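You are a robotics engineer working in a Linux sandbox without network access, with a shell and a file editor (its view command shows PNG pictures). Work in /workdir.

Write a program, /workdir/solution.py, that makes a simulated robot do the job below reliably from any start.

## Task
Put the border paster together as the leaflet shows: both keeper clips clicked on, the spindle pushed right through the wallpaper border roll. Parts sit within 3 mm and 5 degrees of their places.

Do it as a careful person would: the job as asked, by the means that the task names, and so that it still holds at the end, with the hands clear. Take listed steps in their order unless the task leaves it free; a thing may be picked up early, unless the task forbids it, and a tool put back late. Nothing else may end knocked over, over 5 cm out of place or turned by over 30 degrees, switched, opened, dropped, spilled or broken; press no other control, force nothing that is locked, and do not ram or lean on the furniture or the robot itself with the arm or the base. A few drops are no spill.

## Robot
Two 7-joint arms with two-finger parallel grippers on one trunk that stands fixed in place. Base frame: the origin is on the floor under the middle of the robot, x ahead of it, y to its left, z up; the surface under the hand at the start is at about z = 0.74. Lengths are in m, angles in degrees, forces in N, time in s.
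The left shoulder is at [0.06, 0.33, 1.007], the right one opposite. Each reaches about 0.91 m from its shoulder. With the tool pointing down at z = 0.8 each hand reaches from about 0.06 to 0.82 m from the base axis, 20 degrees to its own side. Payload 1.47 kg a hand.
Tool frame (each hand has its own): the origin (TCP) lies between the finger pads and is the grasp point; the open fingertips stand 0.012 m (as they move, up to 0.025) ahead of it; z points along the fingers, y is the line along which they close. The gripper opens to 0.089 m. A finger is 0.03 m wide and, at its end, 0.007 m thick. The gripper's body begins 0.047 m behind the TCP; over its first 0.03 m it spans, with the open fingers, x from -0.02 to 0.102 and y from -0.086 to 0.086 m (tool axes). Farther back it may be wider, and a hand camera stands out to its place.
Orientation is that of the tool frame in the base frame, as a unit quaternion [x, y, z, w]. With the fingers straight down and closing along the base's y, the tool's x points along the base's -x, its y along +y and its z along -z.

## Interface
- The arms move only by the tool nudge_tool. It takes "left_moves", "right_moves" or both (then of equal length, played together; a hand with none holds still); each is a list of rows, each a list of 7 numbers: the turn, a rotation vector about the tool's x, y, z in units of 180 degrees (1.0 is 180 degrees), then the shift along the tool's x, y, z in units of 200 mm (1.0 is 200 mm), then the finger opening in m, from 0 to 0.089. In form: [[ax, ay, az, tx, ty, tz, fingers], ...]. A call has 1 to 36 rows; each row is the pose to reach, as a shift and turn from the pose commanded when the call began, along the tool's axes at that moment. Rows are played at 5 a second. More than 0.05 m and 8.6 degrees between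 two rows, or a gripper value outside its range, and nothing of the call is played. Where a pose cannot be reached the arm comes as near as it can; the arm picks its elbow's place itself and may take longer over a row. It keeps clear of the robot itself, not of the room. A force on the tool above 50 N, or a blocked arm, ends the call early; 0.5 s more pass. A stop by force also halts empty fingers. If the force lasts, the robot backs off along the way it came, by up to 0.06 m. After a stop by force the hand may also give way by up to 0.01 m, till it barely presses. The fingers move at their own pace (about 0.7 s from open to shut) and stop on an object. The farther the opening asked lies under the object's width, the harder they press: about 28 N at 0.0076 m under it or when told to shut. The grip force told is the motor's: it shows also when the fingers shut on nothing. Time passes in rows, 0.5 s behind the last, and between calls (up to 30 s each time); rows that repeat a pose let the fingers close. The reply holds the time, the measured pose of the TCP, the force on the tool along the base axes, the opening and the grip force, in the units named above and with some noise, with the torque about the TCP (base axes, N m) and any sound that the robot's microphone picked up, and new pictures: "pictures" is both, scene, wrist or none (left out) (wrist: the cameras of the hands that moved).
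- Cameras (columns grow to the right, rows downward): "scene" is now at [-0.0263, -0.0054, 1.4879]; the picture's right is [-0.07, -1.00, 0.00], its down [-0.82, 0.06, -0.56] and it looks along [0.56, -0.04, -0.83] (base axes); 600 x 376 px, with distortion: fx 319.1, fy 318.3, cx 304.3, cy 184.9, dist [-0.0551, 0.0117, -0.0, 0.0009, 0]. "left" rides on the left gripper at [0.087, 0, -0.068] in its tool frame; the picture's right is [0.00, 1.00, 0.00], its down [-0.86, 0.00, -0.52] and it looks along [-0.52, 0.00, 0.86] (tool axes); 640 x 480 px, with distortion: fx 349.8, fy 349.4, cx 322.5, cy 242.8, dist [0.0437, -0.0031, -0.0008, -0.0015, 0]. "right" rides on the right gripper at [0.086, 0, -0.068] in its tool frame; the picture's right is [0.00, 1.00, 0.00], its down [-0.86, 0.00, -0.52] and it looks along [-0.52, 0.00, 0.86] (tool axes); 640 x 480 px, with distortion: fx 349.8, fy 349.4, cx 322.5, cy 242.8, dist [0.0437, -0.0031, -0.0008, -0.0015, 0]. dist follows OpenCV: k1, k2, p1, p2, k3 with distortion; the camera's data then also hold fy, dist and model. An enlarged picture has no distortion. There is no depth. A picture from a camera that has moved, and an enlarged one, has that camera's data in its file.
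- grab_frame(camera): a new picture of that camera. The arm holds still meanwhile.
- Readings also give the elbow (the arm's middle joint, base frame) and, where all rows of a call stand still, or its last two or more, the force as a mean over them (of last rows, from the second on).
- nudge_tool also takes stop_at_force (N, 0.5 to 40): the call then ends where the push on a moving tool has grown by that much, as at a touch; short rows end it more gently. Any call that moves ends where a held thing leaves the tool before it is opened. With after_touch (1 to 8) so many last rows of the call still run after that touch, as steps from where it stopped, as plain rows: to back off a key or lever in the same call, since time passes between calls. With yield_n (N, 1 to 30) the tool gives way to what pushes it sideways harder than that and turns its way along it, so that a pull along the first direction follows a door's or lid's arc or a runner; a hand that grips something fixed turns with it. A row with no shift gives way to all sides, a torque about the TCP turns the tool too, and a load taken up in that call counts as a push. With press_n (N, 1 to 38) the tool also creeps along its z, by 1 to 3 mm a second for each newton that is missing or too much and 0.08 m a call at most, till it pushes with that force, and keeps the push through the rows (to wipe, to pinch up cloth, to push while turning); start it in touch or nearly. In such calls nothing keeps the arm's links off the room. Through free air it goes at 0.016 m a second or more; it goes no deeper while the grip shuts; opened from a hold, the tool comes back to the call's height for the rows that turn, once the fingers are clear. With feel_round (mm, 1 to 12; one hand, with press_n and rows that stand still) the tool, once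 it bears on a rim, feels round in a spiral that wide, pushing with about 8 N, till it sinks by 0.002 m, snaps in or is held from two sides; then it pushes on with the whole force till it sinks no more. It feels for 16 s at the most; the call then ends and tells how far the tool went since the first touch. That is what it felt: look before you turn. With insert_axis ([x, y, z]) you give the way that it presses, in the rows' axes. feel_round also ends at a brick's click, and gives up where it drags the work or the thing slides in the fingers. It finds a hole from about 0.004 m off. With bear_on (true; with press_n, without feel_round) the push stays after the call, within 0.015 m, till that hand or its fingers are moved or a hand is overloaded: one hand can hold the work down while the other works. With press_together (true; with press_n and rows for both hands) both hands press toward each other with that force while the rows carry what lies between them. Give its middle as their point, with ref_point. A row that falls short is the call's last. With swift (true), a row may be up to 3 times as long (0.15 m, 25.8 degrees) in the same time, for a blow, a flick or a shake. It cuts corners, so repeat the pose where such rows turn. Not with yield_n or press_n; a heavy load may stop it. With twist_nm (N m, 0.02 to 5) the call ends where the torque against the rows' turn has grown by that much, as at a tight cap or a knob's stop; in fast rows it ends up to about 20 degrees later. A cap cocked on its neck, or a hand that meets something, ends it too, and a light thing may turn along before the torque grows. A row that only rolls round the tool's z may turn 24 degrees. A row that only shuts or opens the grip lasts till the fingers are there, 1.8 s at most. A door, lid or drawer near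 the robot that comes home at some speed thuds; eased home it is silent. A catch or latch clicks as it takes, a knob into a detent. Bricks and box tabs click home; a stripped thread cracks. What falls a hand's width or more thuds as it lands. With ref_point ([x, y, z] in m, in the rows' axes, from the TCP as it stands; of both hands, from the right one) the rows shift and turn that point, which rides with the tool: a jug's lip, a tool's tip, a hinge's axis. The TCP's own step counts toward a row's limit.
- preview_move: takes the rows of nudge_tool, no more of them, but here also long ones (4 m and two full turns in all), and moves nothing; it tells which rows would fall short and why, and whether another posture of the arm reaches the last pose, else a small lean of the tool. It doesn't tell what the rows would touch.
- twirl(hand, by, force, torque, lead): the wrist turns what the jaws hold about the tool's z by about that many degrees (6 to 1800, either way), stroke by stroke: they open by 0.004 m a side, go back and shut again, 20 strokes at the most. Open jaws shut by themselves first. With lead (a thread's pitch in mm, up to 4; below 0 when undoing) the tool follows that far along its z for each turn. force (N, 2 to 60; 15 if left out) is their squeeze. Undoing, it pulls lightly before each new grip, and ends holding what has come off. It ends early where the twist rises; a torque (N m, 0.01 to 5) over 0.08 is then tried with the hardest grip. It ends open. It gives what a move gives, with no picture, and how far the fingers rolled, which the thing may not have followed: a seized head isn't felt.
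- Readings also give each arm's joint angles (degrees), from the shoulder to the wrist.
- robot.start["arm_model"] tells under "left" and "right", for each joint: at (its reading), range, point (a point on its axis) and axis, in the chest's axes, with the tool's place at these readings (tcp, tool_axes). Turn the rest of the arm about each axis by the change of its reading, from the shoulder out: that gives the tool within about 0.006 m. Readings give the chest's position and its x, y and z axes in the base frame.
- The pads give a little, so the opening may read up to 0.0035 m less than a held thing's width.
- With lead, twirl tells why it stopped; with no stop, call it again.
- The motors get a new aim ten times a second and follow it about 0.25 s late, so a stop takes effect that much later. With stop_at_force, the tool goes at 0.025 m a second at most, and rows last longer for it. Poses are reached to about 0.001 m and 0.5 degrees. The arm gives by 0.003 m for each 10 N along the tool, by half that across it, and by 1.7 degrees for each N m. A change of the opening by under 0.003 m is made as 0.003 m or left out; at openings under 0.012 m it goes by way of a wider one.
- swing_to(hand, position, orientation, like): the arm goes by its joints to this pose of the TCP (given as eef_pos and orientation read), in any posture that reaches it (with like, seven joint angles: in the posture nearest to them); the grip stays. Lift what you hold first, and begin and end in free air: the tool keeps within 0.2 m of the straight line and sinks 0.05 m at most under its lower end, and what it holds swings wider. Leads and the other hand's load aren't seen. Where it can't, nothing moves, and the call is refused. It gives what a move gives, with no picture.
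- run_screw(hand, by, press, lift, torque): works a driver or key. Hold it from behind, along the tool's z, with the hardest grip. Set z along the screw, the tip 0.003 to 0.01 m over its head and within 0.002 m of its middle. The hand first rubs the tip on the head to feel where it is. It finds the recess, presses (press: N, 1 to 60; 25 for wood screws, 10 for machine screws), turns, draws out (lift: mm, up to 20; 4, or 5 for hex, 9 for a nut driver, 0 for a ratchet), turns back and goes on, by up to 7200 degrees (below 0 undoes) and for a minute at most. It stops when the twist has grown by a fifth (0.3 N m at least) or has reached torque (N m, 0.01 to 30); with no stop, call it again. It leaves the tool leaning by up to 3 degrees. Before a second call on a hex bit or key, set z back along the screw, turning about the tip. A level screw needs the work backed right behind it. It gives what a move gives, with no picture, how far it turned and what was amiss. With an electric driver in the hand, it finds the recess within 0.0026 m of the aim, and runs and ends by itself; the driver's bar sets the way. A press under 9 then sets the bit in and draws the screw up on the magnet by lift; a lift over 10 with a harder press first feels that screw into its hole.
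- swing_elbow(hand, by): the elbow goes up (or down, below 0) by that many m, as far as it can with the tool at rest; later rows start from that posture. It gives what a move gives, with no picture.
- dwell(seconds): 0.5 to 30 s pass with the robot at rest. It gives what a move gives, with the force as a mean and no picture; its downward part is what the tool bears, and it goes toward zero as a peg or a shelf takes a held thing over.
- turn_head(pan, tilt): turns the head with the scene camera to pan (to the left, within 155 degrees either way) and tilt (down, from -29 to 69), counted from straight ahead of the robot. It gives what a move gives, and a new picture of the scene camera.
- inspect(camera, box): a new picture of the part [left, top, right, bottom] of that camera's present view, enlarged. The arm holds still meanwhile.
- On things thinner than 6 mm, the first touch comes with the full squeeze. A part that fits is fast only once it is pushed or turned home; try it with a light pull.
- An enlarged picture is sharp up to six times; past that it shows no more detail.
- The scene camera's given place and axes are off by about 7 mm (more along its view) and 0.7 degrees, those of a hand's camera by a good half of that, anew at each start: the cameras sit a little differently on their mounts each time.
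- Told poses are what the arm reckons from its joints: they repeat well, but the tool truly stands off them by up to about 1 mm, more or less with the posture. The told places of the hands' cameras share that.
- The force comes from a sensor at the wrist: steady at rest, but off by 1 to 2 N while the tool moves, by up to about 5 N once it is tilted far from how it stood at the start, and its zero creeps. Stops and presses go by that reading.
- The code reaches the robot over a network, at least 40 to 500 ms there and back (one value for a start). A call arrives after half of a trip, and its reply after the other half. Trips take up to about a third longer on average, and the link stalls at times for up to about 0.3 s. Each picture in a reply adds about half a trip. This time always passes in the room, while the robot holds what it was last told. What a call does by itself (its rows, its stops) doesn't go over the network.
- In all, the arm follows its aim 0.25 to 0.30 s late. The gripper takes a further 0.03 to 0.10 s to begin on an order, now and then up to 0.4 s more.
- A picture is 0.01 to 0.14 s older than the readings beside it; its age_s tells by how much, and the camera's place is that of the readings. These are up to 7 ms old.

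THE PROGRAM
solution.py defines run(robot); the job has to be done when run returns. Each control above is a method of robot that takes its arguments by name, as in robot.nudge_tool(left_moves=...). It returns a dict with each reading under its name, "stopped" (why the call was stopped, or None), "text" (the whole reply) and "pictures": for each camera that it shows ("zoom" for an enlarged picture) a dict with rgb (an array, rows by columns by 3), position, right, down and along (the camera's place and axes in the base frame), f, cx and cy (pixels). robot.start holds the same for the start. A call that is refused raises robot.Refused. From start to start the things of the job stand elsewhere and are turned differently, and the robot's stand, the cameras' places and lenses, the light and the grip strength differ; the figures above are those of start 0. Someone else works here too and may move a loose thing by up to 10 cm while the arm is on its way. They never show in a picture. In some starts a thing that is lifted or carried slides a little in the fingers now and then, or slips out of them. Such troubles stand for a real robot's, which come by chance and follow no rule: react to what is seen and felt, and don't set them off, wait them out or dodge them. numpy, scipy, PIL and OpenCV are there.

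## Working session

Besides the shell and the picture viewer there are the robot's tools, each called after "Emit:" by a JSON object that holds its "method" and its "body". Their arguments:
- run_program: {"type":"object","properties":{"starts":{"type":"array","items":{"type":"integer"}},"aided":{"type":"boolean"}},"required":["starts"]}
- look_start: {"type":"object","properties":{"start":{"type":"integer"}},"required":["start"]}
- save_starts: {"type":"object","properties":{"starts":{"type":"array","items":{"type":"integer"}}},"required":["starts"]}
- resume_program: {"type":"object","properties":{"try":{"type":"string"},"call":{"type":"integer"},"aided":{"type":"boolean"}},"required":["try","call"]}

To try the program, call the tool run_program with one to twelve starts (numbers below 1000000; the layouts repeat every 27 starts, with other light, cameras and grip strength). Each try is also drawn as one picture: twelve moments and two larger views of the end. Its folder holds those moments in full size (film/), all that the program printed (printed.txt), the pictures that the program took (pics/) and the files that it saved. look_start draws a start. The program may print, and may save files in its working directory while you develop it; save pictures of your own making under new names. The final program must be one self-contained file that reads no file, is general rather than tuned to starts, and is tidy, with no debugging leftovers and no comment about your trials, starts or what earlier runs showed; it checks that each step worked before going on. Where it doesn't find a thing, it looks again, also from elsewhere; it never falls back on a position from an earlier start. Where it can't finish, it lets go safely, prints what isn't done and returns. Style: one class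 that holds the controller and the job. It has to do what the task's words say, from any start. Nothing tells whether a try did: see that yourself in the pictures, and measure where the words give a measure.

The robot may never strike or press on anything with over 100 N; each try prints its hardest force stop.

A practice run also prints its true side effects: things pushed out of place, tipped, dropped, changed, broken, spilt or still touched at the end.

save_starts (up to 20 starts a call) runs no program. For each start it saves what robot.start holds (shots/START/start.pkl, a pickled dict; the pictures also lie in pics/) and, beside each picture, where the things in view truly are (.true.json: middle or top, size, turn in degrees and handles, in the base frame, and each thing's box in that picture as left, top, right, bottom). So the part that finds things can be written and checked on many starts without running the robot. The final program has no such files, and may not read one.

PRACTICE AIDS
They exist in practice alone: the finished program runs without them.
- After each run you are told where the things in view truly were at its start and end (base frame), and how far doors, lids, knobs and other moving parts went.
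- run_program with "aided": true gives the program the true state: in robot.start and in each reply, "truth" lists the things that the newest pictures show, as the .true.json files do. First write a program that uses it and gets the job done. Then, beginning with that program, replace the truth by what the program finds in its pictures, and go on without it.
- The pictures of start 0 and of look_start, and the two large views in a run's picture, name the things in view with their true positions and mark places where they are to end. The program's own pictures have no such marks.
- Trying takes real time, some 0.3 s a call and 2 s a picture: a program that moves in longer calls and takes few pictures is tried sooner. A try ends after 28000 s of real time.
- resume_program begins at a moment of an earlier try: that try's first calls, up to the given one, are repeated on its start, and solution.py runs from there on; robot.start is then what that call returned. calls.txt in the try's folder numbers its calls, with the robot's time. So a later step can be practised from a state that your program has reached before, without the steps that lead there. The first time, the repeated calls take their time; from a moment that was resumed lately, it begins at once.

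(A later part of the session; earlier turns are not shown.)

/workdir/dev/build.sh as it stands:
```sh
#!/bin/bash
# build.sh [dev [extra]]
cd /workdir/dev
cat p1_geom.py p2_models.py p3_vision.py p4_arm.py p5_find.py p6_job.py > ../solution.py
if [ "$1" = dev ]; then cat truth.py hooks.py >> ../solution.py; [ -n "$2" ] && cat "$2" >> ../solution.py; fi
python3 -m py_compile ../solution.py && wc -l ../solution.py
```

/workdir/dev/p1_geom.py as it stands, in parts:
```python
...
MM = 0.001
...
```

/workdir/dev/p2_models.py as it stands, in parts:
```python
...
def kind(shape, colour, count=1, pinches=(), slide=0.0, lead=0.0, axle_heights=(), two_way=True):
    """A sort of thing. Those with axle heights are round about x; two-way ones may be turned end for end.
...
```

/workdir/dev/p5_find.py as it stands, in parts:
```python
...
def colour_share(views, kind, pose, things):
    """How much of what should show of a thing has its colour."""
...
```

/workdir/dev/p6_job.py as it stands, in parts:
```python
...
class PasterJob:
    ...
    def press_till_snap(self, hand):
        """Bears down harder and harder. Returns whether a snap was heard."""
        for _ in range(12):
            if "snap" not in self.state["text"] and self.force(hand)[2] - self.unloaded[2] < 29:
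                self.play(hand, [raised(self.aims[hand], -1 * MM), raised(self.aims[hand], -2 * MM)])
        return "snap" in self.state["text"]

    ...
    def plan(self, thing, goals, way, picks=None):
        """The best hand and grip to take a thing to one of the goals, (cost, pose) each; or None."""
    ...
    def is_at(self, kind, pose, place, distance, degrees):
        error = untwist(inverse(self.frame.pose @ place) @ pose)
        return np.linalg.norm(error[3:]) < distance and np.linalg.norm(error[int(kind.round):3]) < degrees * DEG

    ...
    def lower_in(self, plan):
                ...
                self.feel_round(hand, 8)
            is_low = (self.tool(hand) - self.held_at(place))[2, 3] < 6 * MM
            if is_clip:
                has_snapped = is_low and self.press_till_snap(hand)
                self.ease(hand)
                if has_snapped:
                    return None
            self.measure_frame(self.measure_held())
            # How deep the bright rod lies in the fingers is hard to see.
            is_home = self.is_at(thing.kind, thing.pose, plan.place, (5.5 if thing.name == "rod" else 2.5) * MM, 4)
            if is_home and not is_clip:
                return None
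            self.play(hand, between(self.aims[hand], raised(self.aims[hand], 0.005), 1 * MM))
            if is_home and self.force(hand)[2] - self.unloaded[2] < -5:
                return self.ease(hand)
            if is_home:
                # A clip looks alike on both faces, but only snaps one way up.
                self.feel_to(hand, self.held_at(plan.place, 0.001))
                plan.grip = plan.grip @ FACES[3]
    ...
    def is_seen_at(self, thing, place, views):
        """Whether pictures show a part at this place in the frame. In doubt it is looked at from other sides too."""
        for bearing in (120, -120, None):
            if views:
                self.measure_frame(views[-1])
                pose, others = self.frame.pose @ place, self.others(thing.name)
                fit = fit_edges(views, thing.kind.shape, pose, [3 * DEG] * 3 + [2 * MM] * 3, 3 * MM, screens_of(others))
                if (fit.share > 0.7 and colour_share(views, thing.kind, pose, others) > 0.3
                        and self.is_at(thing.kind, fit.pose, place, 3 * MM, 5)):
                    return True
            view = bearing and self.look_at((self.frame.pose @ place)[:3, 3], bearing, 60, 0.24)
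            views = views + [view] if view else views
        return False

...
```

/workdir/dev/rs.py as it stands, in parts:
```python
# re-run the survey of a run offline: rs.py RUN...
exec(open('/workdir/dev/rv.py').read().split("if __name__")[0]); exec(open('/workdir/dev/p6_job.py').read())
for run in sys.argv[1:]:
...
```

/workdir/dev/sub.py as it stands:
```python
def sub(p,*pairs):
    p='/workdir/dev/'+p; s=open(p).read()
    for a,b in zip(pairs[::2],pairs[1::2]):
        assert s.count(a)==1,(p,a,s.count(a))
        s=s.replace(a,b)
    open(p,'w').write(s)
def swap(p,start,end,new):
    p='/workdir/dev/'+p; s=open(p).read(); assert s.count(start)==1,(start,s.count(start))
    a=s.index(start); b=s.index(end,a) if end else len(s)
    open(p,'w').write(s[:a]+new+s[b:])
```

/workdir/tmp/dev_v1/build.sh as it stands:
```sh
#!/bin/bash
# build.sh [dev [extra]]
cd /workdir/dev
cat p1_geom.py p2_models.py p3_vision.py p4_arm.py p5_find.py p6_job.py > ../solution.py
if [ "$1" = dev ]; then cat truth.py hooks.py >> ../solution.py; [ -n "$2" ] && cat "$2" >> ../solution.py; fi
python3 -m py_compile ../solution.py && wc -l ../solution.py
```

```bash
cd /workdir; cat > tmp/e.py <<'EOF'
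exec(open('/workdir/dev/sub.py').read())
sub('p6_job.py', '''                if (fit.share > 0.7 and colour_share(views, thing.kind, pose, others) > 0.3
''', '''                if (fit.share > 0.74 - 0.04 * len(views) and colour_share(views, thing.kind, pose, others) > 0.3
''',
'''            # How deep the bright rod lies in the fingers is hard to see.
            is_home = self.is_at(thing.kind, thing.pose, plan.place, (5.5 if thing.name == "rod" else 2.5) * MM, 4)
''', '''            # Heights are hard to see from so near, the bright rod's most of all; the part is checked again once let go.
            is_home = self.is_at(thing.kind, thing.pose, plan.place, {"rod": 5.5, "clip": 2.5}.get(thing.kind.name, 3.5) * MM, 4)
''',
'''        for _ in range(12):
            if "snap" not in''', '''        for _ in range(16):
            if "snap" not in''')
EOF
python3 tmp/e.py; cat dev/p1_geom.py dev/p2_models.py
```

```text
"""Assembles the border paster as its leaflet shows.

Every part is a small solid model. Parts are found by colour and measured by
fitting the model's edges to pictures of the hand cameras. Just above its place
a carried part and the frame are measured in the same picture, and the part is
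then lowered under force watch.

Poses are 4x4 matrices in metres; the models are written down in millimetres.
"""
import itertools
from types import SimpleNamespace

import cv2
import numpy as np
from scipy.optimize import least_squares
from scipy.spatial import ConvexHull, cKDTree
from scipy.spatial.transform import Rotation

MM = 0.001
DEG = np.pi / 180
HANDS = ("left", "right")


# ---------------------------------------------------------------- poses

def shift(x=0.0, y=0.0, z=0.0):
    pose = np.eye(4)
    pose[:3, 3] = x, y, z
    return pose


def twist(vector):
    """The pose of a rotation vector followed by a shift (six numbers)."""
    pose = shift(*vector[3:])
    pose[:3, :3] = cv2.Rodrigues(np.array(vector[:3], float))[0]
    return pose


def untwist(pose):
    return np.r_[Rotation.from_matrix(pose[:3, :3]).as_rotvec(), pose[:3, 3]]


def turn(axis, degrees):
    return twist(np.eye(6)["xyz".index(axis)] * degrees * DEG)


def inverse(pose):
    return np.linalg.inv(pose)


def apply(pose, points):
    return np.asarray(points) @ pose[:3, :3].T + pose[:3, 3]


def unit(vectors):
    return vectors / (np.linalg.norm(vectors, axis=-1, keepdims=True) + 1e-12)


def heading(vector):
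    return np.arctan2(vector[1], vector[0]) / DEG


def angle(first, second):
    return np.arccos(np.clip(unit(first) @ unit(second), -1, 1)) / DEG


def at(pose, point):
    """The pose's axes, set at another point."""
    moved = pose.copy()
    moved[:3, 3] = point
    return moved


# ---------------------------------------------------------------- solid models

def box(xs, ys, zs):
    return np.array(list(itertools.product(xs, ys, zs)), float)


def bar(xs, profile):
    """A convex (y, z) profile drawn out along x."""
    return np.array([(x, y, z) for x in xs for y, z in profile], float)


def mirrored(solids, axis, middle=0.0):
    copies = [solid.copy() for solid in solids]
    for solid in copies:
        solid[:, axis] = 2 * middle - solid[:, axis]
    return solids + copies


def lathe(profile, rings=(), pose=np.eye(4)):
    """A turned piece: (x, radius) steps, and (x, radius) rings that show as edges."""
    return SimpleNamespace(profile=np.array(profile) * MM, rings=np.array(rings).reshape(-1, 2) * MM, pose=pose)


def both_ends(half):
    return [(-x, r) for x, r in half[::-1]] + list(half)


def circle(x, radius, count):
    phase = np.arange(count) * 2 * np.pi / count
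    return np.c_[np.full(count, x), radius * np.cos(phase), radius * np.sin(phase)]


def along(start, end, step):
    count = max(1, int(np.linalg.norm(end - start) / step))
    return start + np.outer((np.arange(count) + 0.5) / count, end - start)


def depth_in(shape, points):
    """How far each point lies inside the model (below zero: outside)."""
    heights = points @ shape.planes[:, :3].T + shape.planes[:, 3]
    return -np.maximum.reduceat(heights, shape.firsts, axis=1).min(axis=1)


def sharp_edges(hull, step):
    """Yields points on the hull's edges with their direction and the two faces' normals."""
    for face, neighbours in enumerate(hull.neighbors):
        for other in neighbours[neighbours > face]:
            first, second = hull.equations[face, :3], hull.equations[other, :3]
            if first @ second < 0.94:
                start, end = hull.points[np.intersect1d(hull.simplices[face], hull.simplices[other])]
                for point in along(start, end, step):
                    yield point, unit(end - start), first, second


def skin_points(hull, step):
    points = []
    for a, b, c in hull.points[hull.simplices]:
        count = int(max(np.linalg.norm(b - a), np.linalg.norm(c - a), np.linalg.norm(c - b)) / step) + 1
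        u, v = np.mgrid[:count + 1, :count + 1].reshape(2, -1) / count
        points.append((a + np.outer(u, b - a) + np.outer(v, c - a))[u + v <= 1.0001])
    return np.vstack(points)


def model(blocks=(), lathes=(), step=2.0):
    """A union of convex blocks and turned pieces, with what sight and planning need of it."""
    step *= MM
    hulls = [ConvexHull(block * MM) for block in blocks]
    edges = [edge for hull in hulls for edge in sharp_edges(hull, step)]
    for piece in lathes:
        for (x0, r0), (x1, r1) in zip(piece.profile, piece.profile[1:]):
            if x1 > x0:
                hulls.append(ConvexHull(apply(piece.pose, np.vstack([circle(x0, r0, 16), circle(x1, r1, 16)]))))
    planes = [np.unique(hull.equations.round(7), axis=0) for hull in hulls]
    shape = SimpleNamespace(solids=[hull.points for hull in hulls], planes=np.vstack(planes), lathes=lathes, step=step,
                            riders=[], firsts=np.cumsum([0] + [len(rows) for rows in planes[:-1]]))
    points, ways = [], []
    if edges:
        point, way, first, second = map(np.array, zip(*edges))
        free = np.ones(len(point), bool)
        for a, b in ((first, second), (second, first)):
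            on_face = unit(a * np.sum(a * b, axis=1, keepdims=True) - b)
            free &= depth_in(shape, point + (0.1 * a + 0.2 * on_face) * MM) < 0
        points.append(point[free])
        ways.append(way[free])
    for piece in lathes:
        for x, radius in piece.rings:
            ring = circle(x, radius, max(12, int(2 * np.pi * radius / step)))
            points.append(apply(piece.pose, ring))
            ways.append(unit(np.cross([1, 0, 0], ring)) @ piece.pose[:3, :3].T)
    shape.edge_points, shape.edge_ways = np.vstack(points), np.vstack(ways)
    skin = np.vstack([skin_points(hull, 2 * MM if step < 4 * MM else step) for hull in hulls])
    shape.skin = skin[np.unique((skin / (3 * MM)).round(), axis=0, return_index=True)[1]]
    shape.corners = np.vstack(shape.solids)
    shape.bounds = np.array([[shape.corners.min(axis=0), shape.corners.max(axis=0)]])
    shape.radius = np.linalg.norm(shape.corners, axis=1).max()
    return shape


# The frame's axes: x across to the spindle knob's side, y to the back, z up from the table.
WALL_X, TOWER_Y, WIPER_Y, ROD_Y, ROLL_Y = 78.0, -34.9, -82.8, 16.2, 68.0
FLOOR_Z, SLOT_Z, POST_Z, WIPER_Z, ROD_Z, HOLE_Z = 7.0, 35.1, 93.1, 45.1, 55.5, 44.0
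REST_NOTCHES = (-95.0, -25.0, 35.0, 95.0)
REST_AXLE_Z = 32.0
# Thinner shafts are bright steel. Their flanks mirror the table, so they are drawn as thin as they look.
STEEL_RADIUS, STEEL_GIRTH = 6.0, 1.33


def upright(xs, front, back, foot, top, bevel_front=0.0, bevel_back=0.0):
    return bar(xs, [(front, foot), (back, foot), (back, top - bevel_back), (back - bevel_back, top),
                    (front + bevel_front, top), (front, top - bevel_front)])


def frame_model():
    xs, low, high, end = (72.05, 83.9), 65.2, 71.1, 104.8
    side = [upright(xs, -end, WIPER_Y - 3, 0, low, 0, 1.5),
            upright(xs, WIPER_Y - 3, WIPER_Y + 3, 0, WIPER_Z),
            upright(xs, WIPER_Y + 3, TOWER_Y - 27.9, 0, low, 1.5),
            upright(xs, TOWER_Y - 27.9, TOWER_Y - 12.55, 0, POST_Z, 0, 1.5),
            upright(xs, TOWER_Y - 12.55, TOWER_Y + 12.55, 0, SLOT_Z),
            upright(xs, TOWER_Y + 12.55, TOWER_Y + 27.9, 0, POST_Z, 1.5),
            upright(xs, TOWER_Y + 27.9, ROD_Y - 4.5, 0, high, 0, 1.2),
            upright(xs, ROD_Y - 4.5, ROD_Y + 4.5, 0, ROD_Z),
            upright(xs, ROD_Y + 4.5, end, 0, high, 1.2),
            box((36.1, 47.9), (ROLL_Y - 28, ROLL_Y + 28), (FLOOR_Z, 17.3)),
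            upright((ROLL_Y - 12, ROLL_Y + 12), 54.5, 58.4, FLOOR_Z, 33, 3)[:, [1, 0, 2]],
            upright((TOWER_Y - 12, TOWER_Y + 12), 66, 71.1, FLOOR_Z, 14.1, 2.7)[:, [1, 0, 2]]]
    side += mirrored([upright((36.1, 47.9), ROLL_Y + 28, ROLL_Y + 32.8, FLOOR_Z, 45.4, 2.8)], 1, ROLL_Y)
    side += mirrored([upright((30, 59.9), TOWER_Y + 28.6, TOWER_Y + 33.7, FLOOR_Z, 14.1, 2.6)], 1, TOWER_Y)
    pins = [lathe([(0, 2.5), (8.7, 2.5), (9.9, 1.5)], [(9.9, 1.5)], shift(x * MM, y * MM, POST_Z * MM) @ turn("y", -90))
            for x in (-WALL_X, WALL_X) for y in (TOWER_Y - 20.5, TOWER_Y + 20.5)]
    mouths = lathe([], [(xs[1], 6.5), (-xs[0], 6.5)], shift(0, ROLL_Y * MM, HOLE_Z * MM))
    return model(mirrored(side, 0) + [box((-xs[0], xs[0]), (-end, end), (0, FLOOR_Z))], pins + [mouths], 3.0)


def block_model(height):
    top, foot, seat = height / 2 - 0.2, 0.2 - height / 2, height / 2 - 11
    half = [upright((-6.5, 6.5), 4.45, 11.9, foot, top, 1.3)]
    half += mirrored([upright((6.5, 9.35), 4.45, 15.85, foot, top, 1.3)], 0)
    return model(mirrored(half, 1) + [box((-9.35, 9.35), (-4.45, 4.45), (foot, seat))], step=1.0)


def trough_model():
    zs = (-16.4, 16.4)
    long_wall = np.array([(side * x, y, z) for side in (-1, 1) for x, y in ((65.2, 25.2), (62.7, 27.7)) for z in zs])
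    return model(mirrored([long_wall], 1) + mirrored([box((62.6, 65.2), (-25.2, 25.2), zs)], 0)
                 + [box((-62.6, 62.6), (-25.2, 25.2), (zs[0], -14))])


def roller_model(radius):
    half = [(60, radius), (60, 9.5), (68, 5), (68, 3.1), (91, 3.1)]
    return model(lathes=[lathe(both_ends(half), both_ends([(60, radius), (68, 5), (91, 3.1)]))])


def rest_model():
    ends = [-114.8] + [y + side for y in REST_NOTCHES for side in (-4.6, 4.6)] + [114.8]
    rail = [box((73, 82.9), ys, (0, 27.8 if index % 2 else 35.7)) for index, ys in enumerate(zip(ends, ends[1:]))]
    return model(mirrored(rail, 0) + [box((-73, 73), (y - 9.85, y + 9.85), (0, 5.8)) for y in (-60, 65)], step=3.0)


def clip_model():
    holes = [lathe([], [(x, 3.0) for x in (-5.8, 5.8)], shift(y=y * MM) @ turn("y", -90)) for y in (-20.5, 20.5)]
    return model([box((-8.92, 8.92), (-27.85, 27.85), (-5.8, 5.8))], holes, 1.0)


def wiper_model():
    blade = [(-7, -9.8), (7, -9.8), (7, 1.8), (1, 9.8), (-1, 9.8), (-7, 1.8)]
    return model([bar((-70.5, 70.5), blade)] + mirrored([box((70.5, 88.7), (-2.4, 2.4), (-9.8, 1.8))], 0))


def turned_model(profile, rings, pose=np.eye(4)):
    return model(lathes=[lathe(profile, rings, pose)])


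def pinch(axis, width, depth, x=0.0, y=0.0, z=0.0, cost=0.0):
    """A way to hold a thing: the axis to close along, and how far the fingertips go past a point of it."""
    return SimpleNamespace(axis="xyz".index(axis), width=width * MM, least=width * MM, depth=depth * MM,
                           point=np.array([x, y, z]) * MM, cost=cost)


def kind(shape, colour, count=1, pinches=(), slide=0.0, lead=0.0, axle_heights=(), two_way=True):
    """A sort of thing. Those with axle heights are round about x; two-way ones may be turned end for end.

    slide is how far a grip may lie off its point, lead how far above its place a part first meets the frame.
    """
    return SimpleNamespace(shape=shape, colour=colour, count=count, pinches=pinches, slide=slide * MM,
                           lead=lead * MM, axle_heights=np.array(axle_heights) * MM, round=bool(axle_heights),
                           twins=[turn("z", 0), turn("z", 180)][:1 + two_way], knob=None)


def make_kinds():
    rod = both_ends([(69, 5.2), (71, 4), (71, 3.1), (89, 3.1)])
    spindle = [(-101, 1.5), (-96, 3.1), (78, 3.1), (78, 10.7), (100, 10.7)]
    roll_rings = both_ends([(42.6, 26.5), (47.4, 26.5), (53, 26.5), (53, 8)])
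    kinds = {
        "leaflet": kind(model([bar((-212, 212), [(0, 0), (152, 264), (191, 0)])], step=8.0), "printed", two_way=False),
        "frame": kind(frame_model(), "green", two_way=False,
                      pinches=[pinch("x", 11.9, 8, x, y, z, cost) for x in (-WALL_X, WALL_X)
                               for y, z, cost in ((60, 64, 0), (-107, 57, 0.3))]),
        "rest": kind(rest_model(), "wood", two_way=False),
        "trough": kind(trough_model(), "yellow", 1, [pinch("y", 55.4, 0.5), pinch("z", 32.8, 4)], 30, 8),
        "paste roller": kind(roller_model(21.8), "pale", 1, [pinch("y", 43.6, 6)], 20, 14,
                             (21.8, REST_AXLE_Z)),
        "roll": kind(turned_model([(-53, 26.5), (53, 26.5)], roll_rings), "printed", 1,
                     [pinch("y", 53, 8)], 10, 8, (26.5,)),
        "press roller": kind(roller_model(12), "dark", 1, [pinch("y", 24, 8)], 20, 14, (12, REST_AXLE_Z)),
        "wiper": kind(wiper_model(), "red", 1, [pinch("y", 14, 3, z=-4), pinch("z", 19.6, 5.3)], 30, 20),
        "pot": kind(turned_model([(-15, 20), (15, 20)], [(-15, 20), (15, 20)], turn("y", -90)), "yellow"),
        "spindle": kind(turned_model(spindle, [(-101, 1.5), (-96, 3.1), (78, 10.7), (100, 10.7)]), "grey", 1,
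                        [pinch("y", 21.6, 6, x=97.5), pinch("y", 7.8, 4, x=10)], 0, 0, (7, REST_AXLE_Z), False),
        "rod": kind(turned_model(rod, both_ends([(71, 4), (89, 3.1)])), "grey", 1, [pinch("y", 13.8, 4.5)],
                    40, 16, (10, REST_AXLE_Z)),
        "clip": kind(clip_model(), "orange", 2,
                     [pinch("x", 17.8, 3.5), pinch("y", 55.7, 3.5, cost=3), pinch("z", 11.6, 5)], 8, 10),
        "blue block": kind(block_model(33.5), "blue", 2,
                           [pinch("x", 18.7, 1), pinch("y", 31.7, 4), pinch("z", 33.1, 4)], 7, 35),
        "white block": kind(block_model(24), "pale", 2,
                            [pinch("x", 18.7, 4), pinch("y", 31.7, 4), pinch("z", 23.6, 4)], 7, 59)}
    kinds["spindle"].knob = turned_model(spindle[-2:], spindle[-2:])
    for name, sort in kinds.items():
        sort.name = name
    return kinds


def make_steps():
    """The leaflet's steps: each part's name and its place in the frame."""
    def single(name, y, z, x=0.0):
        return [(name, shift(x * MM, y * MM, z * MM))]

    def pair(name, z):
        return single(name, TOWER_Y, z, -WALL_X) + single(name, TOWER_Y, z, WALL_X)

    return (single("trough", TOWER_Y, 24) + pair("white block", 47.7) + single("paste roller", TOWER_Y, 52)
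            + pair("blue block", 76.6) + single("press roller", TOWER_Y, 85.7) + pair("clip", 100)
            + single("wiper", WIPER_Y, 55.8) + single("rod", ROD_Y, 60) + single("roll", ROLL_Y, 44)
            + single("spindle", ROLL_Y, HOLE_Z, 5.8))
```

```bash
cd /workdir; cat dev/p4_arm.py
```

```text
# ---------------------------------------------------------------- the arm and its gripper

WIDE_OPEN = 0.089
DOWN = turn("y", 180)
CAMERA_MOUNT = shift(0.0865, 0, -0.068) @ turn("y", -31.15) @ turn("z", 90)


def tip_reach(opening):
    """How far the fingertips stand ahead of the tool's origin; they swing on 55 mm links."""
    return np.sqrt(0.055 ** 2 - (opening / 2 - 0.009) ** 2) - 0.0303


def finger_model(opening):
    y, tip = opening / 2 / MM, tip_reach(opening) / MM
    outline = ((13.2, tip - 0.85), (14.6, tip - 2.25), (14.6, tip - 38))
    pad = np.array([(side * x, face, z) for side in (-1, 1) for face in (y, y + 2) for x, z in outline])
    return model(mirrored([pad, box((-14.6, 14.6), (y + 2, y + 7.6), (tip - 39.1, tip)),
                           box((-7.5, 7.5), (y + 7.6, y + 13.3), (tip - 36, tip - 10.4))], 1), step=1.0)


def link_model(opening):
    y, tip = opening / 2 / MM, tip_reach(opening) / MM
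    outline = [(y + 2, tip - 37), (y + 18, tip - 37), (y + 44, tip - 64), (y - 2, tip - 64)]
    return model(mirrored([bar((-14, 14), outline)], 1), step=8.0)


def hand_boxes(wide, narrow):
    """Boxes (low and high corner, one side of y) round a hand that moves between two openings, with room to spare."""
    inner, outer = narrow / 2 / MM, wide / 2 / MM
    back, tip = sorted(tip_reach(np.array([wide, narrow])) / MM)
    return np.array([[(-15.8, inner, back - 40), (15.8, outer + 8.2, tip + 1.5)],
                     [(-9, inner, back - 40), (9, outer + 14.5, tip - 9)],
                     [(-17, inner, back - 52), (17, outer + 23, tip - 36)],
                     [(-17, inner - 1, back - 60), (17, outer + 33, tip - 43)],
                     [(-19, inner - 2, -110), (19, 55 + 0.77 * outer, tip - 53)],
                     [(-23, -1, -84), (27, 52, -44)],
                     [(-62, -1, -330), (50, 60, -78)],
                     [(71, -1, -104), (106, 22, -61)],
                     [(27, -1, -140), (100, 14, -80)]]) * MM


def room_in(boxes, points):
    """The least gap between points and boxes that lie on both sides of y."""
    if not len(points):
        return np.inf
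    points = np.c_[points[:, 0], np.abs(points[:, 1]), points[:, 2]].T[:, :, None]
    gaps = [np.maximum(boxes[:, 0, axis] - points[axis], points[axis] - boxes[:, 1, axis]) for axis in range(3)]
    return np.maximum(np.maximum(gaps[0], gaps[1]), gaps[2]).min()


def lowest(boxes, pose):
    up = pose[2, :3]
    return pose[2, 3] + (np.minimum(boxes[:, 0] * up, boxes[:, 1] * up)[:, [0, 2]].sum(axis=1)
                         - abs(up[1]) * boxes[:, 1, 1]).min()


def make_arm(description, chest):
    tool = shift(*(chest + description["tcp"]))
    tool[:3, :3] = Rotation.from_matrix(np.array(description["tool_axes"]).T).as_matrix()
    return SimpleNamespace(points=chest + description["point"], axes=unit(np.array(description["axis"])), tool=tool,
                           zero=np.array(description["at"]), limits=np.array(description["range"]))


def arm_chain(arm, joints):
    """The tool's pose at these joint angles, and the joints' points and axes."""
    pose, points, axes = np.eye(4), [], []
    for point, axis, change in zip(arm.points, arm.axes, (joints - arm.zero) * DEG):
        points.append(apply(pose, point))
        axes.append(pose[:3, :3] @ axis)
        step = twist(np.r_[axis * change, 0, 0, 0])
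        pose = pose @ at(step, point - apply(step, point))
    return pose @ arm.tool, np.array(points), np.array(axes)


def solve_joints(arm, pose, joints, fixed=()):
    """Joint angles for a tool pose, found from those given; None if there are none."""
    joints = np.array(joints, float)
    free = [index for index in range(7) if index not in fixed]
    for step in range(25):
        reached, points, axes = arm_chain(arm, joints)
        spin = cv2.Rodrigues(pose[:3, :3] @ reached[:3, :3].T)[0][:, 0]
        miss = np.r_[pose[:3, 3] - reached[:3, 3], 0.3 * spin]
        if np.linalg.norm(miss) < 0.5 * MM:
            return np.r_[joints[:6], (joints[6] + 180) % 360 - 180]
        if step == 0:
            joints[6] += spin @ axes[6] / DEG
        else:
            slopes = np.c_[np.cross(axes, reached[:3, 3] - points), 0.3 * axes][free]
            change = np.linalg.solve(slopes @ slopes.T + 1e-4 * np.eye(len(free)), slopes @ miss) / DEG
            joints[free] += change * min(1, 25 / np.abs(change).max())
    return None


def leeway(arm, joints):
    """Degrees left to the nearest joint limit or to a stretched elbow."""
    if joints is None:
        return 0.0
    return min((joints - arm.limits[:, 0]).min(), (arm.limits[:, 1] - joints).min(), joints[3] - 20)


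def posture(arm, pose, near=None):
    """Joint angles for a tool pose, or None: those that follow on from near ones, or else with the elbow on top."""
    wrist = apply(pose, [0, 0, -0.24]) - arm.points[0]
    if not 0.16 < np.linalg.norm(wrist) < 0.735:
        return None
    joints = None if near is None else solve_joints(arm, pose, near)
    if leeway(arm, joints) <= 7:
        joints = solve_joints(arm, pose, [heading(wrist) * arm.axes[0, 2], 15, 0, 100, 0, 70, 0], (2,))
    return joints if leeway(arm, joints) > 7 else None


def between(start, end, step):
    """Poses along the straight way from start to end, at most step apart."""
    spin = untwist(end @ inverse(start))[:3]
    way = end[:3, 3] - start[:3, 3]
    count = int(max(np.linalg.norm(way) / step, np.linalg.norm(spin) / DEG / min(8, step / MM))) + 1
    return [at(twist(np.r_[spin * share, 0, 0, 0]) @ start, start[:3, 3] + way * share)
            for share in np.arange(1, count + 1) / count]


def raised(pose, by):
    return shift(z=by) @ pose


def backed(tool, by):
    """A tool pose drawn back as nearly upward as the faces of its pads allow."""
    return shift(*(by * unit([0, 0, 1] - tool[2, 1] * tool[:3, 1]))) @ tool


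def camera_pose(target, bearing, slope, distance):
    """The tool pose whose camera sees the target from this distance, looking along bearing and down by slope."""
    camera = turn("z", bearing) @ turn("y", slope + 8 - 90 + 31.15) @ DOWN @ CAMERA_MOUNT
    sight = apply(turn("z", bearing) @ turn("y", slope), [distance, 0, 0])
    return at(camera, target - sight) @ inverse(CAMERA_MOUNT)


def gap_between(first, second):
    """The distance between two poses, a degree of turn counting as two millimetres."""
    error = untwist(inverse(first) @ second)
    return np.hypot(np.linalg.norm(error[3:]), np.linalg.norm(error[:3]) / DEG * 2 * MM)


def nearby(tool, cloud):
    """The cloud's points round the hand, in the tool's axes."""
    points = apply(inverse(tool), cloud)
    return points[(np.abs(points[:, 0]) < 0.14) & (np.abs(points[:, 1]) < 0.13) & (points[:, 2] < 0.06)]


def solve_mount(sightings, frame):
    """The camera's mount and the frame's pose, from views with the frame's pose in each and the fingers."""
    def unpack(values):
        return CAMERA_MOUNT @ twist(values[:6]), shift(*values[6:9]) @ turn("z", values[9] / DEG)

    def misses(values):
        mount, pose = unpack(values)
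        errors = [untwist(inverse(view.tool) @ pose @ inverse(mount @ seen)) / ([0.08 * DEG] * 3 + [0.4 * MM] * 3)
                  for view, seen in sightings]
        errors += [untwist(mount @ seen) / ([0.3 * DEG] * 3 + [0.3 * MM] * 3) for seen in fingers]
        return np.concatenate(errors + [values[:6] / ([0.5 * DEG] * 3 + [4 * MM] * 3)])

    fingers = []
    values = np.r_[np.zeros(6), frame[:3, 3], heading(frame[:, 0]) * DEG]
    values = least_squares(misses, values, x_scale=1e-3, loss="soft_l1").x
    for view, _ in sightings:
        camera = unpack(values)[0]
        close = SimpleNamespace(**{**vars(view), "pose": camera, "screens": []})
        fit = fit_edges([close], view.screens[0][0], np.eye(4), [0.1 * DEG] * 3 + [1 * MM] * 3, 1.5 * MM)
        if fit.share > 0.45:
            fingers.append(inverse(camera) @ fit.pose)
    return unpack(least_squares(misses, values, x_scale=1e-3, loss="soft_l1").x)


# ---------------------------------------------------------------- grips

PICK_GAPS = (0.024, 0.013, 0.007)
PUT_GAPS = (0.008, 0.005)
SPINDLE_RUN = 0.192
TUMBLE_DROP = 0.004


def leans(kind, pose):
    """Poses, each with a cost, that are all the same to a thing: a round one may be taken from aside."""
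    if not kind.round:
        return [(0.0, pose)]
    level = pose @ turn("x", -np.arctan2(pose[2, 1], pose[2, 2]) / DEG)
    return [(abs(lean) / 10, level @ turn("x", lean)) for lean in (0, 12, -12, 25, -25)]


def alike(kind, pose):
    """The same, with the thing turned end for end too; the cheapest first."""
    return sorted((choice for twin in kind.twins for choice in leans(kind, pose @ twin)), key=lambda choice: choice[0])


def grips(kind, pose):
    """Ways to hold a thing that lies so, the best first: cost, pinch, and the thing's pose in the tool's axes."""
    found = []
    for pinch in kind.pinches:
        closing, slant = np.eye(3)[pinch.axis], abs(pose[2, pinch.axis])
        if slant > 0.72:
            continue
        steepest = np.argmax(np.abs(pose[2, :3]) * (1 - closing))
        inward = -np.sign(pose[2, steepest]) * np.eye(3)[steepest]
        across = np.cross(closing, inward)
        slides = kind.slide * np.array([0, 0.5, -0.5, 1, -1, 1.6, -1.6]) if kind.slide else [0]
        shallower = [less for less in (0, 2 * MM, 4 * MM) if not kind.round or pinch.depth - less > 2.4 * MM]
        for side, tilt, less, slide in itertools.product((1, -1), (0, 15, -15, 30, -30, 45, -45, 60), shallower, slides):
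            axes = np.eye(4)
            axes[:3, :3] = np.column_stack([side * across, side * closing, inward])
            corner = 15 * MM * np.sin(tilt * DEG)
            tips = pinch.point + inward * (pinch.depth - less - abs(corner)) + across * (side * corner + slide)
            grip = inverse(at(axes @ turn("y", tilt), tips) @ shift(z=-tip_reach(pinch.width)))
            if room_in(hand_boxes(pinch.width, pinch.width)[5:], apply(grip, kind.shape.skin)) > 0:
                lever = abs(pinch.point @ across + slide) / MM
                cost = pinch.cost + 5 * slant + abs(tilt) / 13 + less / MM / 3 + min(lever / 12, 2.5)
                found.append((cost + 3 * (abs(slide) > kind.slide), pinch, grip))
    return sorted(found, key=lambda choice: choice[0])


def rough_grips(kind, pose):
    """Grips from above that close along any line, on edges if need be. They serve to fetch a part from a tight spot."""
    found, least = [], min(pinch.width for pinch in kind.pinches)
    for yaw, aside, depth in itertools.product(range(0, 360, 15), (0, 9 * MM, -9 * MM), (4 * MM, 1 * MM)):
        axes = at(turn("z", yaw) @ DOWN, pose[:3, 3]) @ shift(aside, 0, depth)
        x, y, z = apply(inverse(axes) @ pose, kind.shape.skin).T
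        ys = y[(np.abs(x) < 16 * MM) & (z < 2 * MM)]
        if len(ys) and np.ptp(ys) < 0.07:
            tool = axes @ shift(0, (ys.min() + ys.max()) / 2, -tip_reach(least))
            cost = 12 + (np.ptp(ys) + abs(aside) - 2 * depth) / (8 * MM)
            found.append((cost, SimpleNamespace(axis=None, width=np.ptp(ys), least=least), inverse(tool) @ pose))
    return sorted(found, key=lambda choice: choice[0])


def meeting_pose(pose, side, height):
    """Where a part that lies on its side is handed over: that side faces the giver, its top the other hand."""
    meeting = shift(0.42, 0, height) @ turn("x", 45 * side)
    return meeting if pose[2, 1] * side > 0 else meeting @ turn("z", 180)


def drags(pinches):
    """Yields ways to drag the frame, the shortest first: a pinch, and a path in the frame's own axes.

    Held by one wall the frame follows like a trailer. So it is only drawn along
    the line to the hand, and turned about a point beyond its middle.
    """
    def effort(way):
        return way[0].cost + abs(way[1]) + abs(way[2]) / 500 + abs(way[3])

    pulls = np.arange(-3, 4) * 0.04
    choices = itertools.product(pinches, pulls, range(-135, 136, 15), pulls)
    for pinch, before, degrees, after in sorted(choices, key=effort):
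        if degrees or (before and not after):
            line = unit(pinch.point * [1, 1, 0])
            pivot, path = shift(*(-0.057 * line)), [np.eye(4)]
            for step, count in ((shift(*(np.sign(before) * 0.02 * line)), abs(before) / 0.02),
                                (pivot @ turn("z", np.sign(degrees) * 7.5) @ inverse(pivot), abs(degrees) / 7.5),
                                (shift(*(np.sign(after) * 0.02 * line)), abs(after) / 0.02)):
                for _ in range(round(count)):
                    path.append(path[-1] @ step)
            yield pinch, path
```

```bash
cd /workdir; grep -H "DRAG" runs/0*/log.txt | sed 's/runs.//; s/.log.txt//' | cut -c1-110; dev/build.sh dev
```

```text
016_start59:[515] DRAG #277 [-78.  60.  64.] [-7.5, -12.9, 0.0, 0.0, 0.0, 15.0]
016_start63:[452] DRAG #253 [78. 60. 64.] [-23.4, 17.9, 0.0, 0.0, 0.0, 30.0]
016_start66:[527] DRAG #260 [78. 60. 64.] [-37.8, 21.8, 0.0, 0.0, 0.0, 45.0]
019_start87:[619] DRAG #324 [78. 60. 64.] [7.5, -12.9, 0.0, 0.0, 0.0, -15.0]
019_start92:[634] DRAG #311 [-78.  60.  64.] [-11.3, -27.2, 0.0, 0.0, 0.0, 30.0]
019_start92:[665] DRAG #324 [-78.  60.  64.] [-7.5, -12.9, 0.0, 0.0, 0.0, 15.0]
021_start123:[578] DRAG #297 [78. 60. 64.] [-23.4, 17.9, 0.0, 0.0, 0.0, 30.0]
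021_start123:[609] DRAG #309 [-78.  60.  64.] [-7.5, -12.9, 0.0, 0.0, 0.0, 15.0]
021_start124:[507] DRAG #288 [78. 60. 64.] [-10.5, 10.5, 0.0, 0.0, 0.0, 15.0]
021_start124:[531] DRAG #300 [78. 60. 64.] [-10.5, 10.5, 0.0, 0.0, 0.0, 15.0]
022_start141:[1024] DRAG #495 [78. 60. 64.] [7.5, -12.9, 0.0, 0.0, 0.0, -15.0]
024_start145:[601] DRAG #282 [-78.  60.  64.] [-11.3, -27.2, 0.0, 0.0, 0.0, 30.0]
024_start146:[744] DRAG #313 [-78.  60.  64.] [-11.3, -27.2, 0.0, 0.0, 0.0, 30.0]
024_start146:[777] DRAG #326 [-78.  60.  64.] [-7.5, -12.9, 0.0, 0.0, 0.0, 15.0]
024_start147:[476] DRAG #259 [78. 60. 64.] [-37.8, 21.8, 0.0, 0.0, 0.0, 45.0]
024_start149:[725] DRAG #315 [-78.  60.  64.] [-7.5, -12.9, 0.0, 0.0, 0.0, 15.0]
025_start167:[633] DRAG #313 [-78.  60.  64.] [-7.5, -12.9, 0.0, 0.0, 0.0, 15.0]
025_start168:[830] DRAG #361 [78. 60. 64.] [7.5, -12.9, 0.0, 0.0, 0.0, -15.0]
2316 ../solution.py
```

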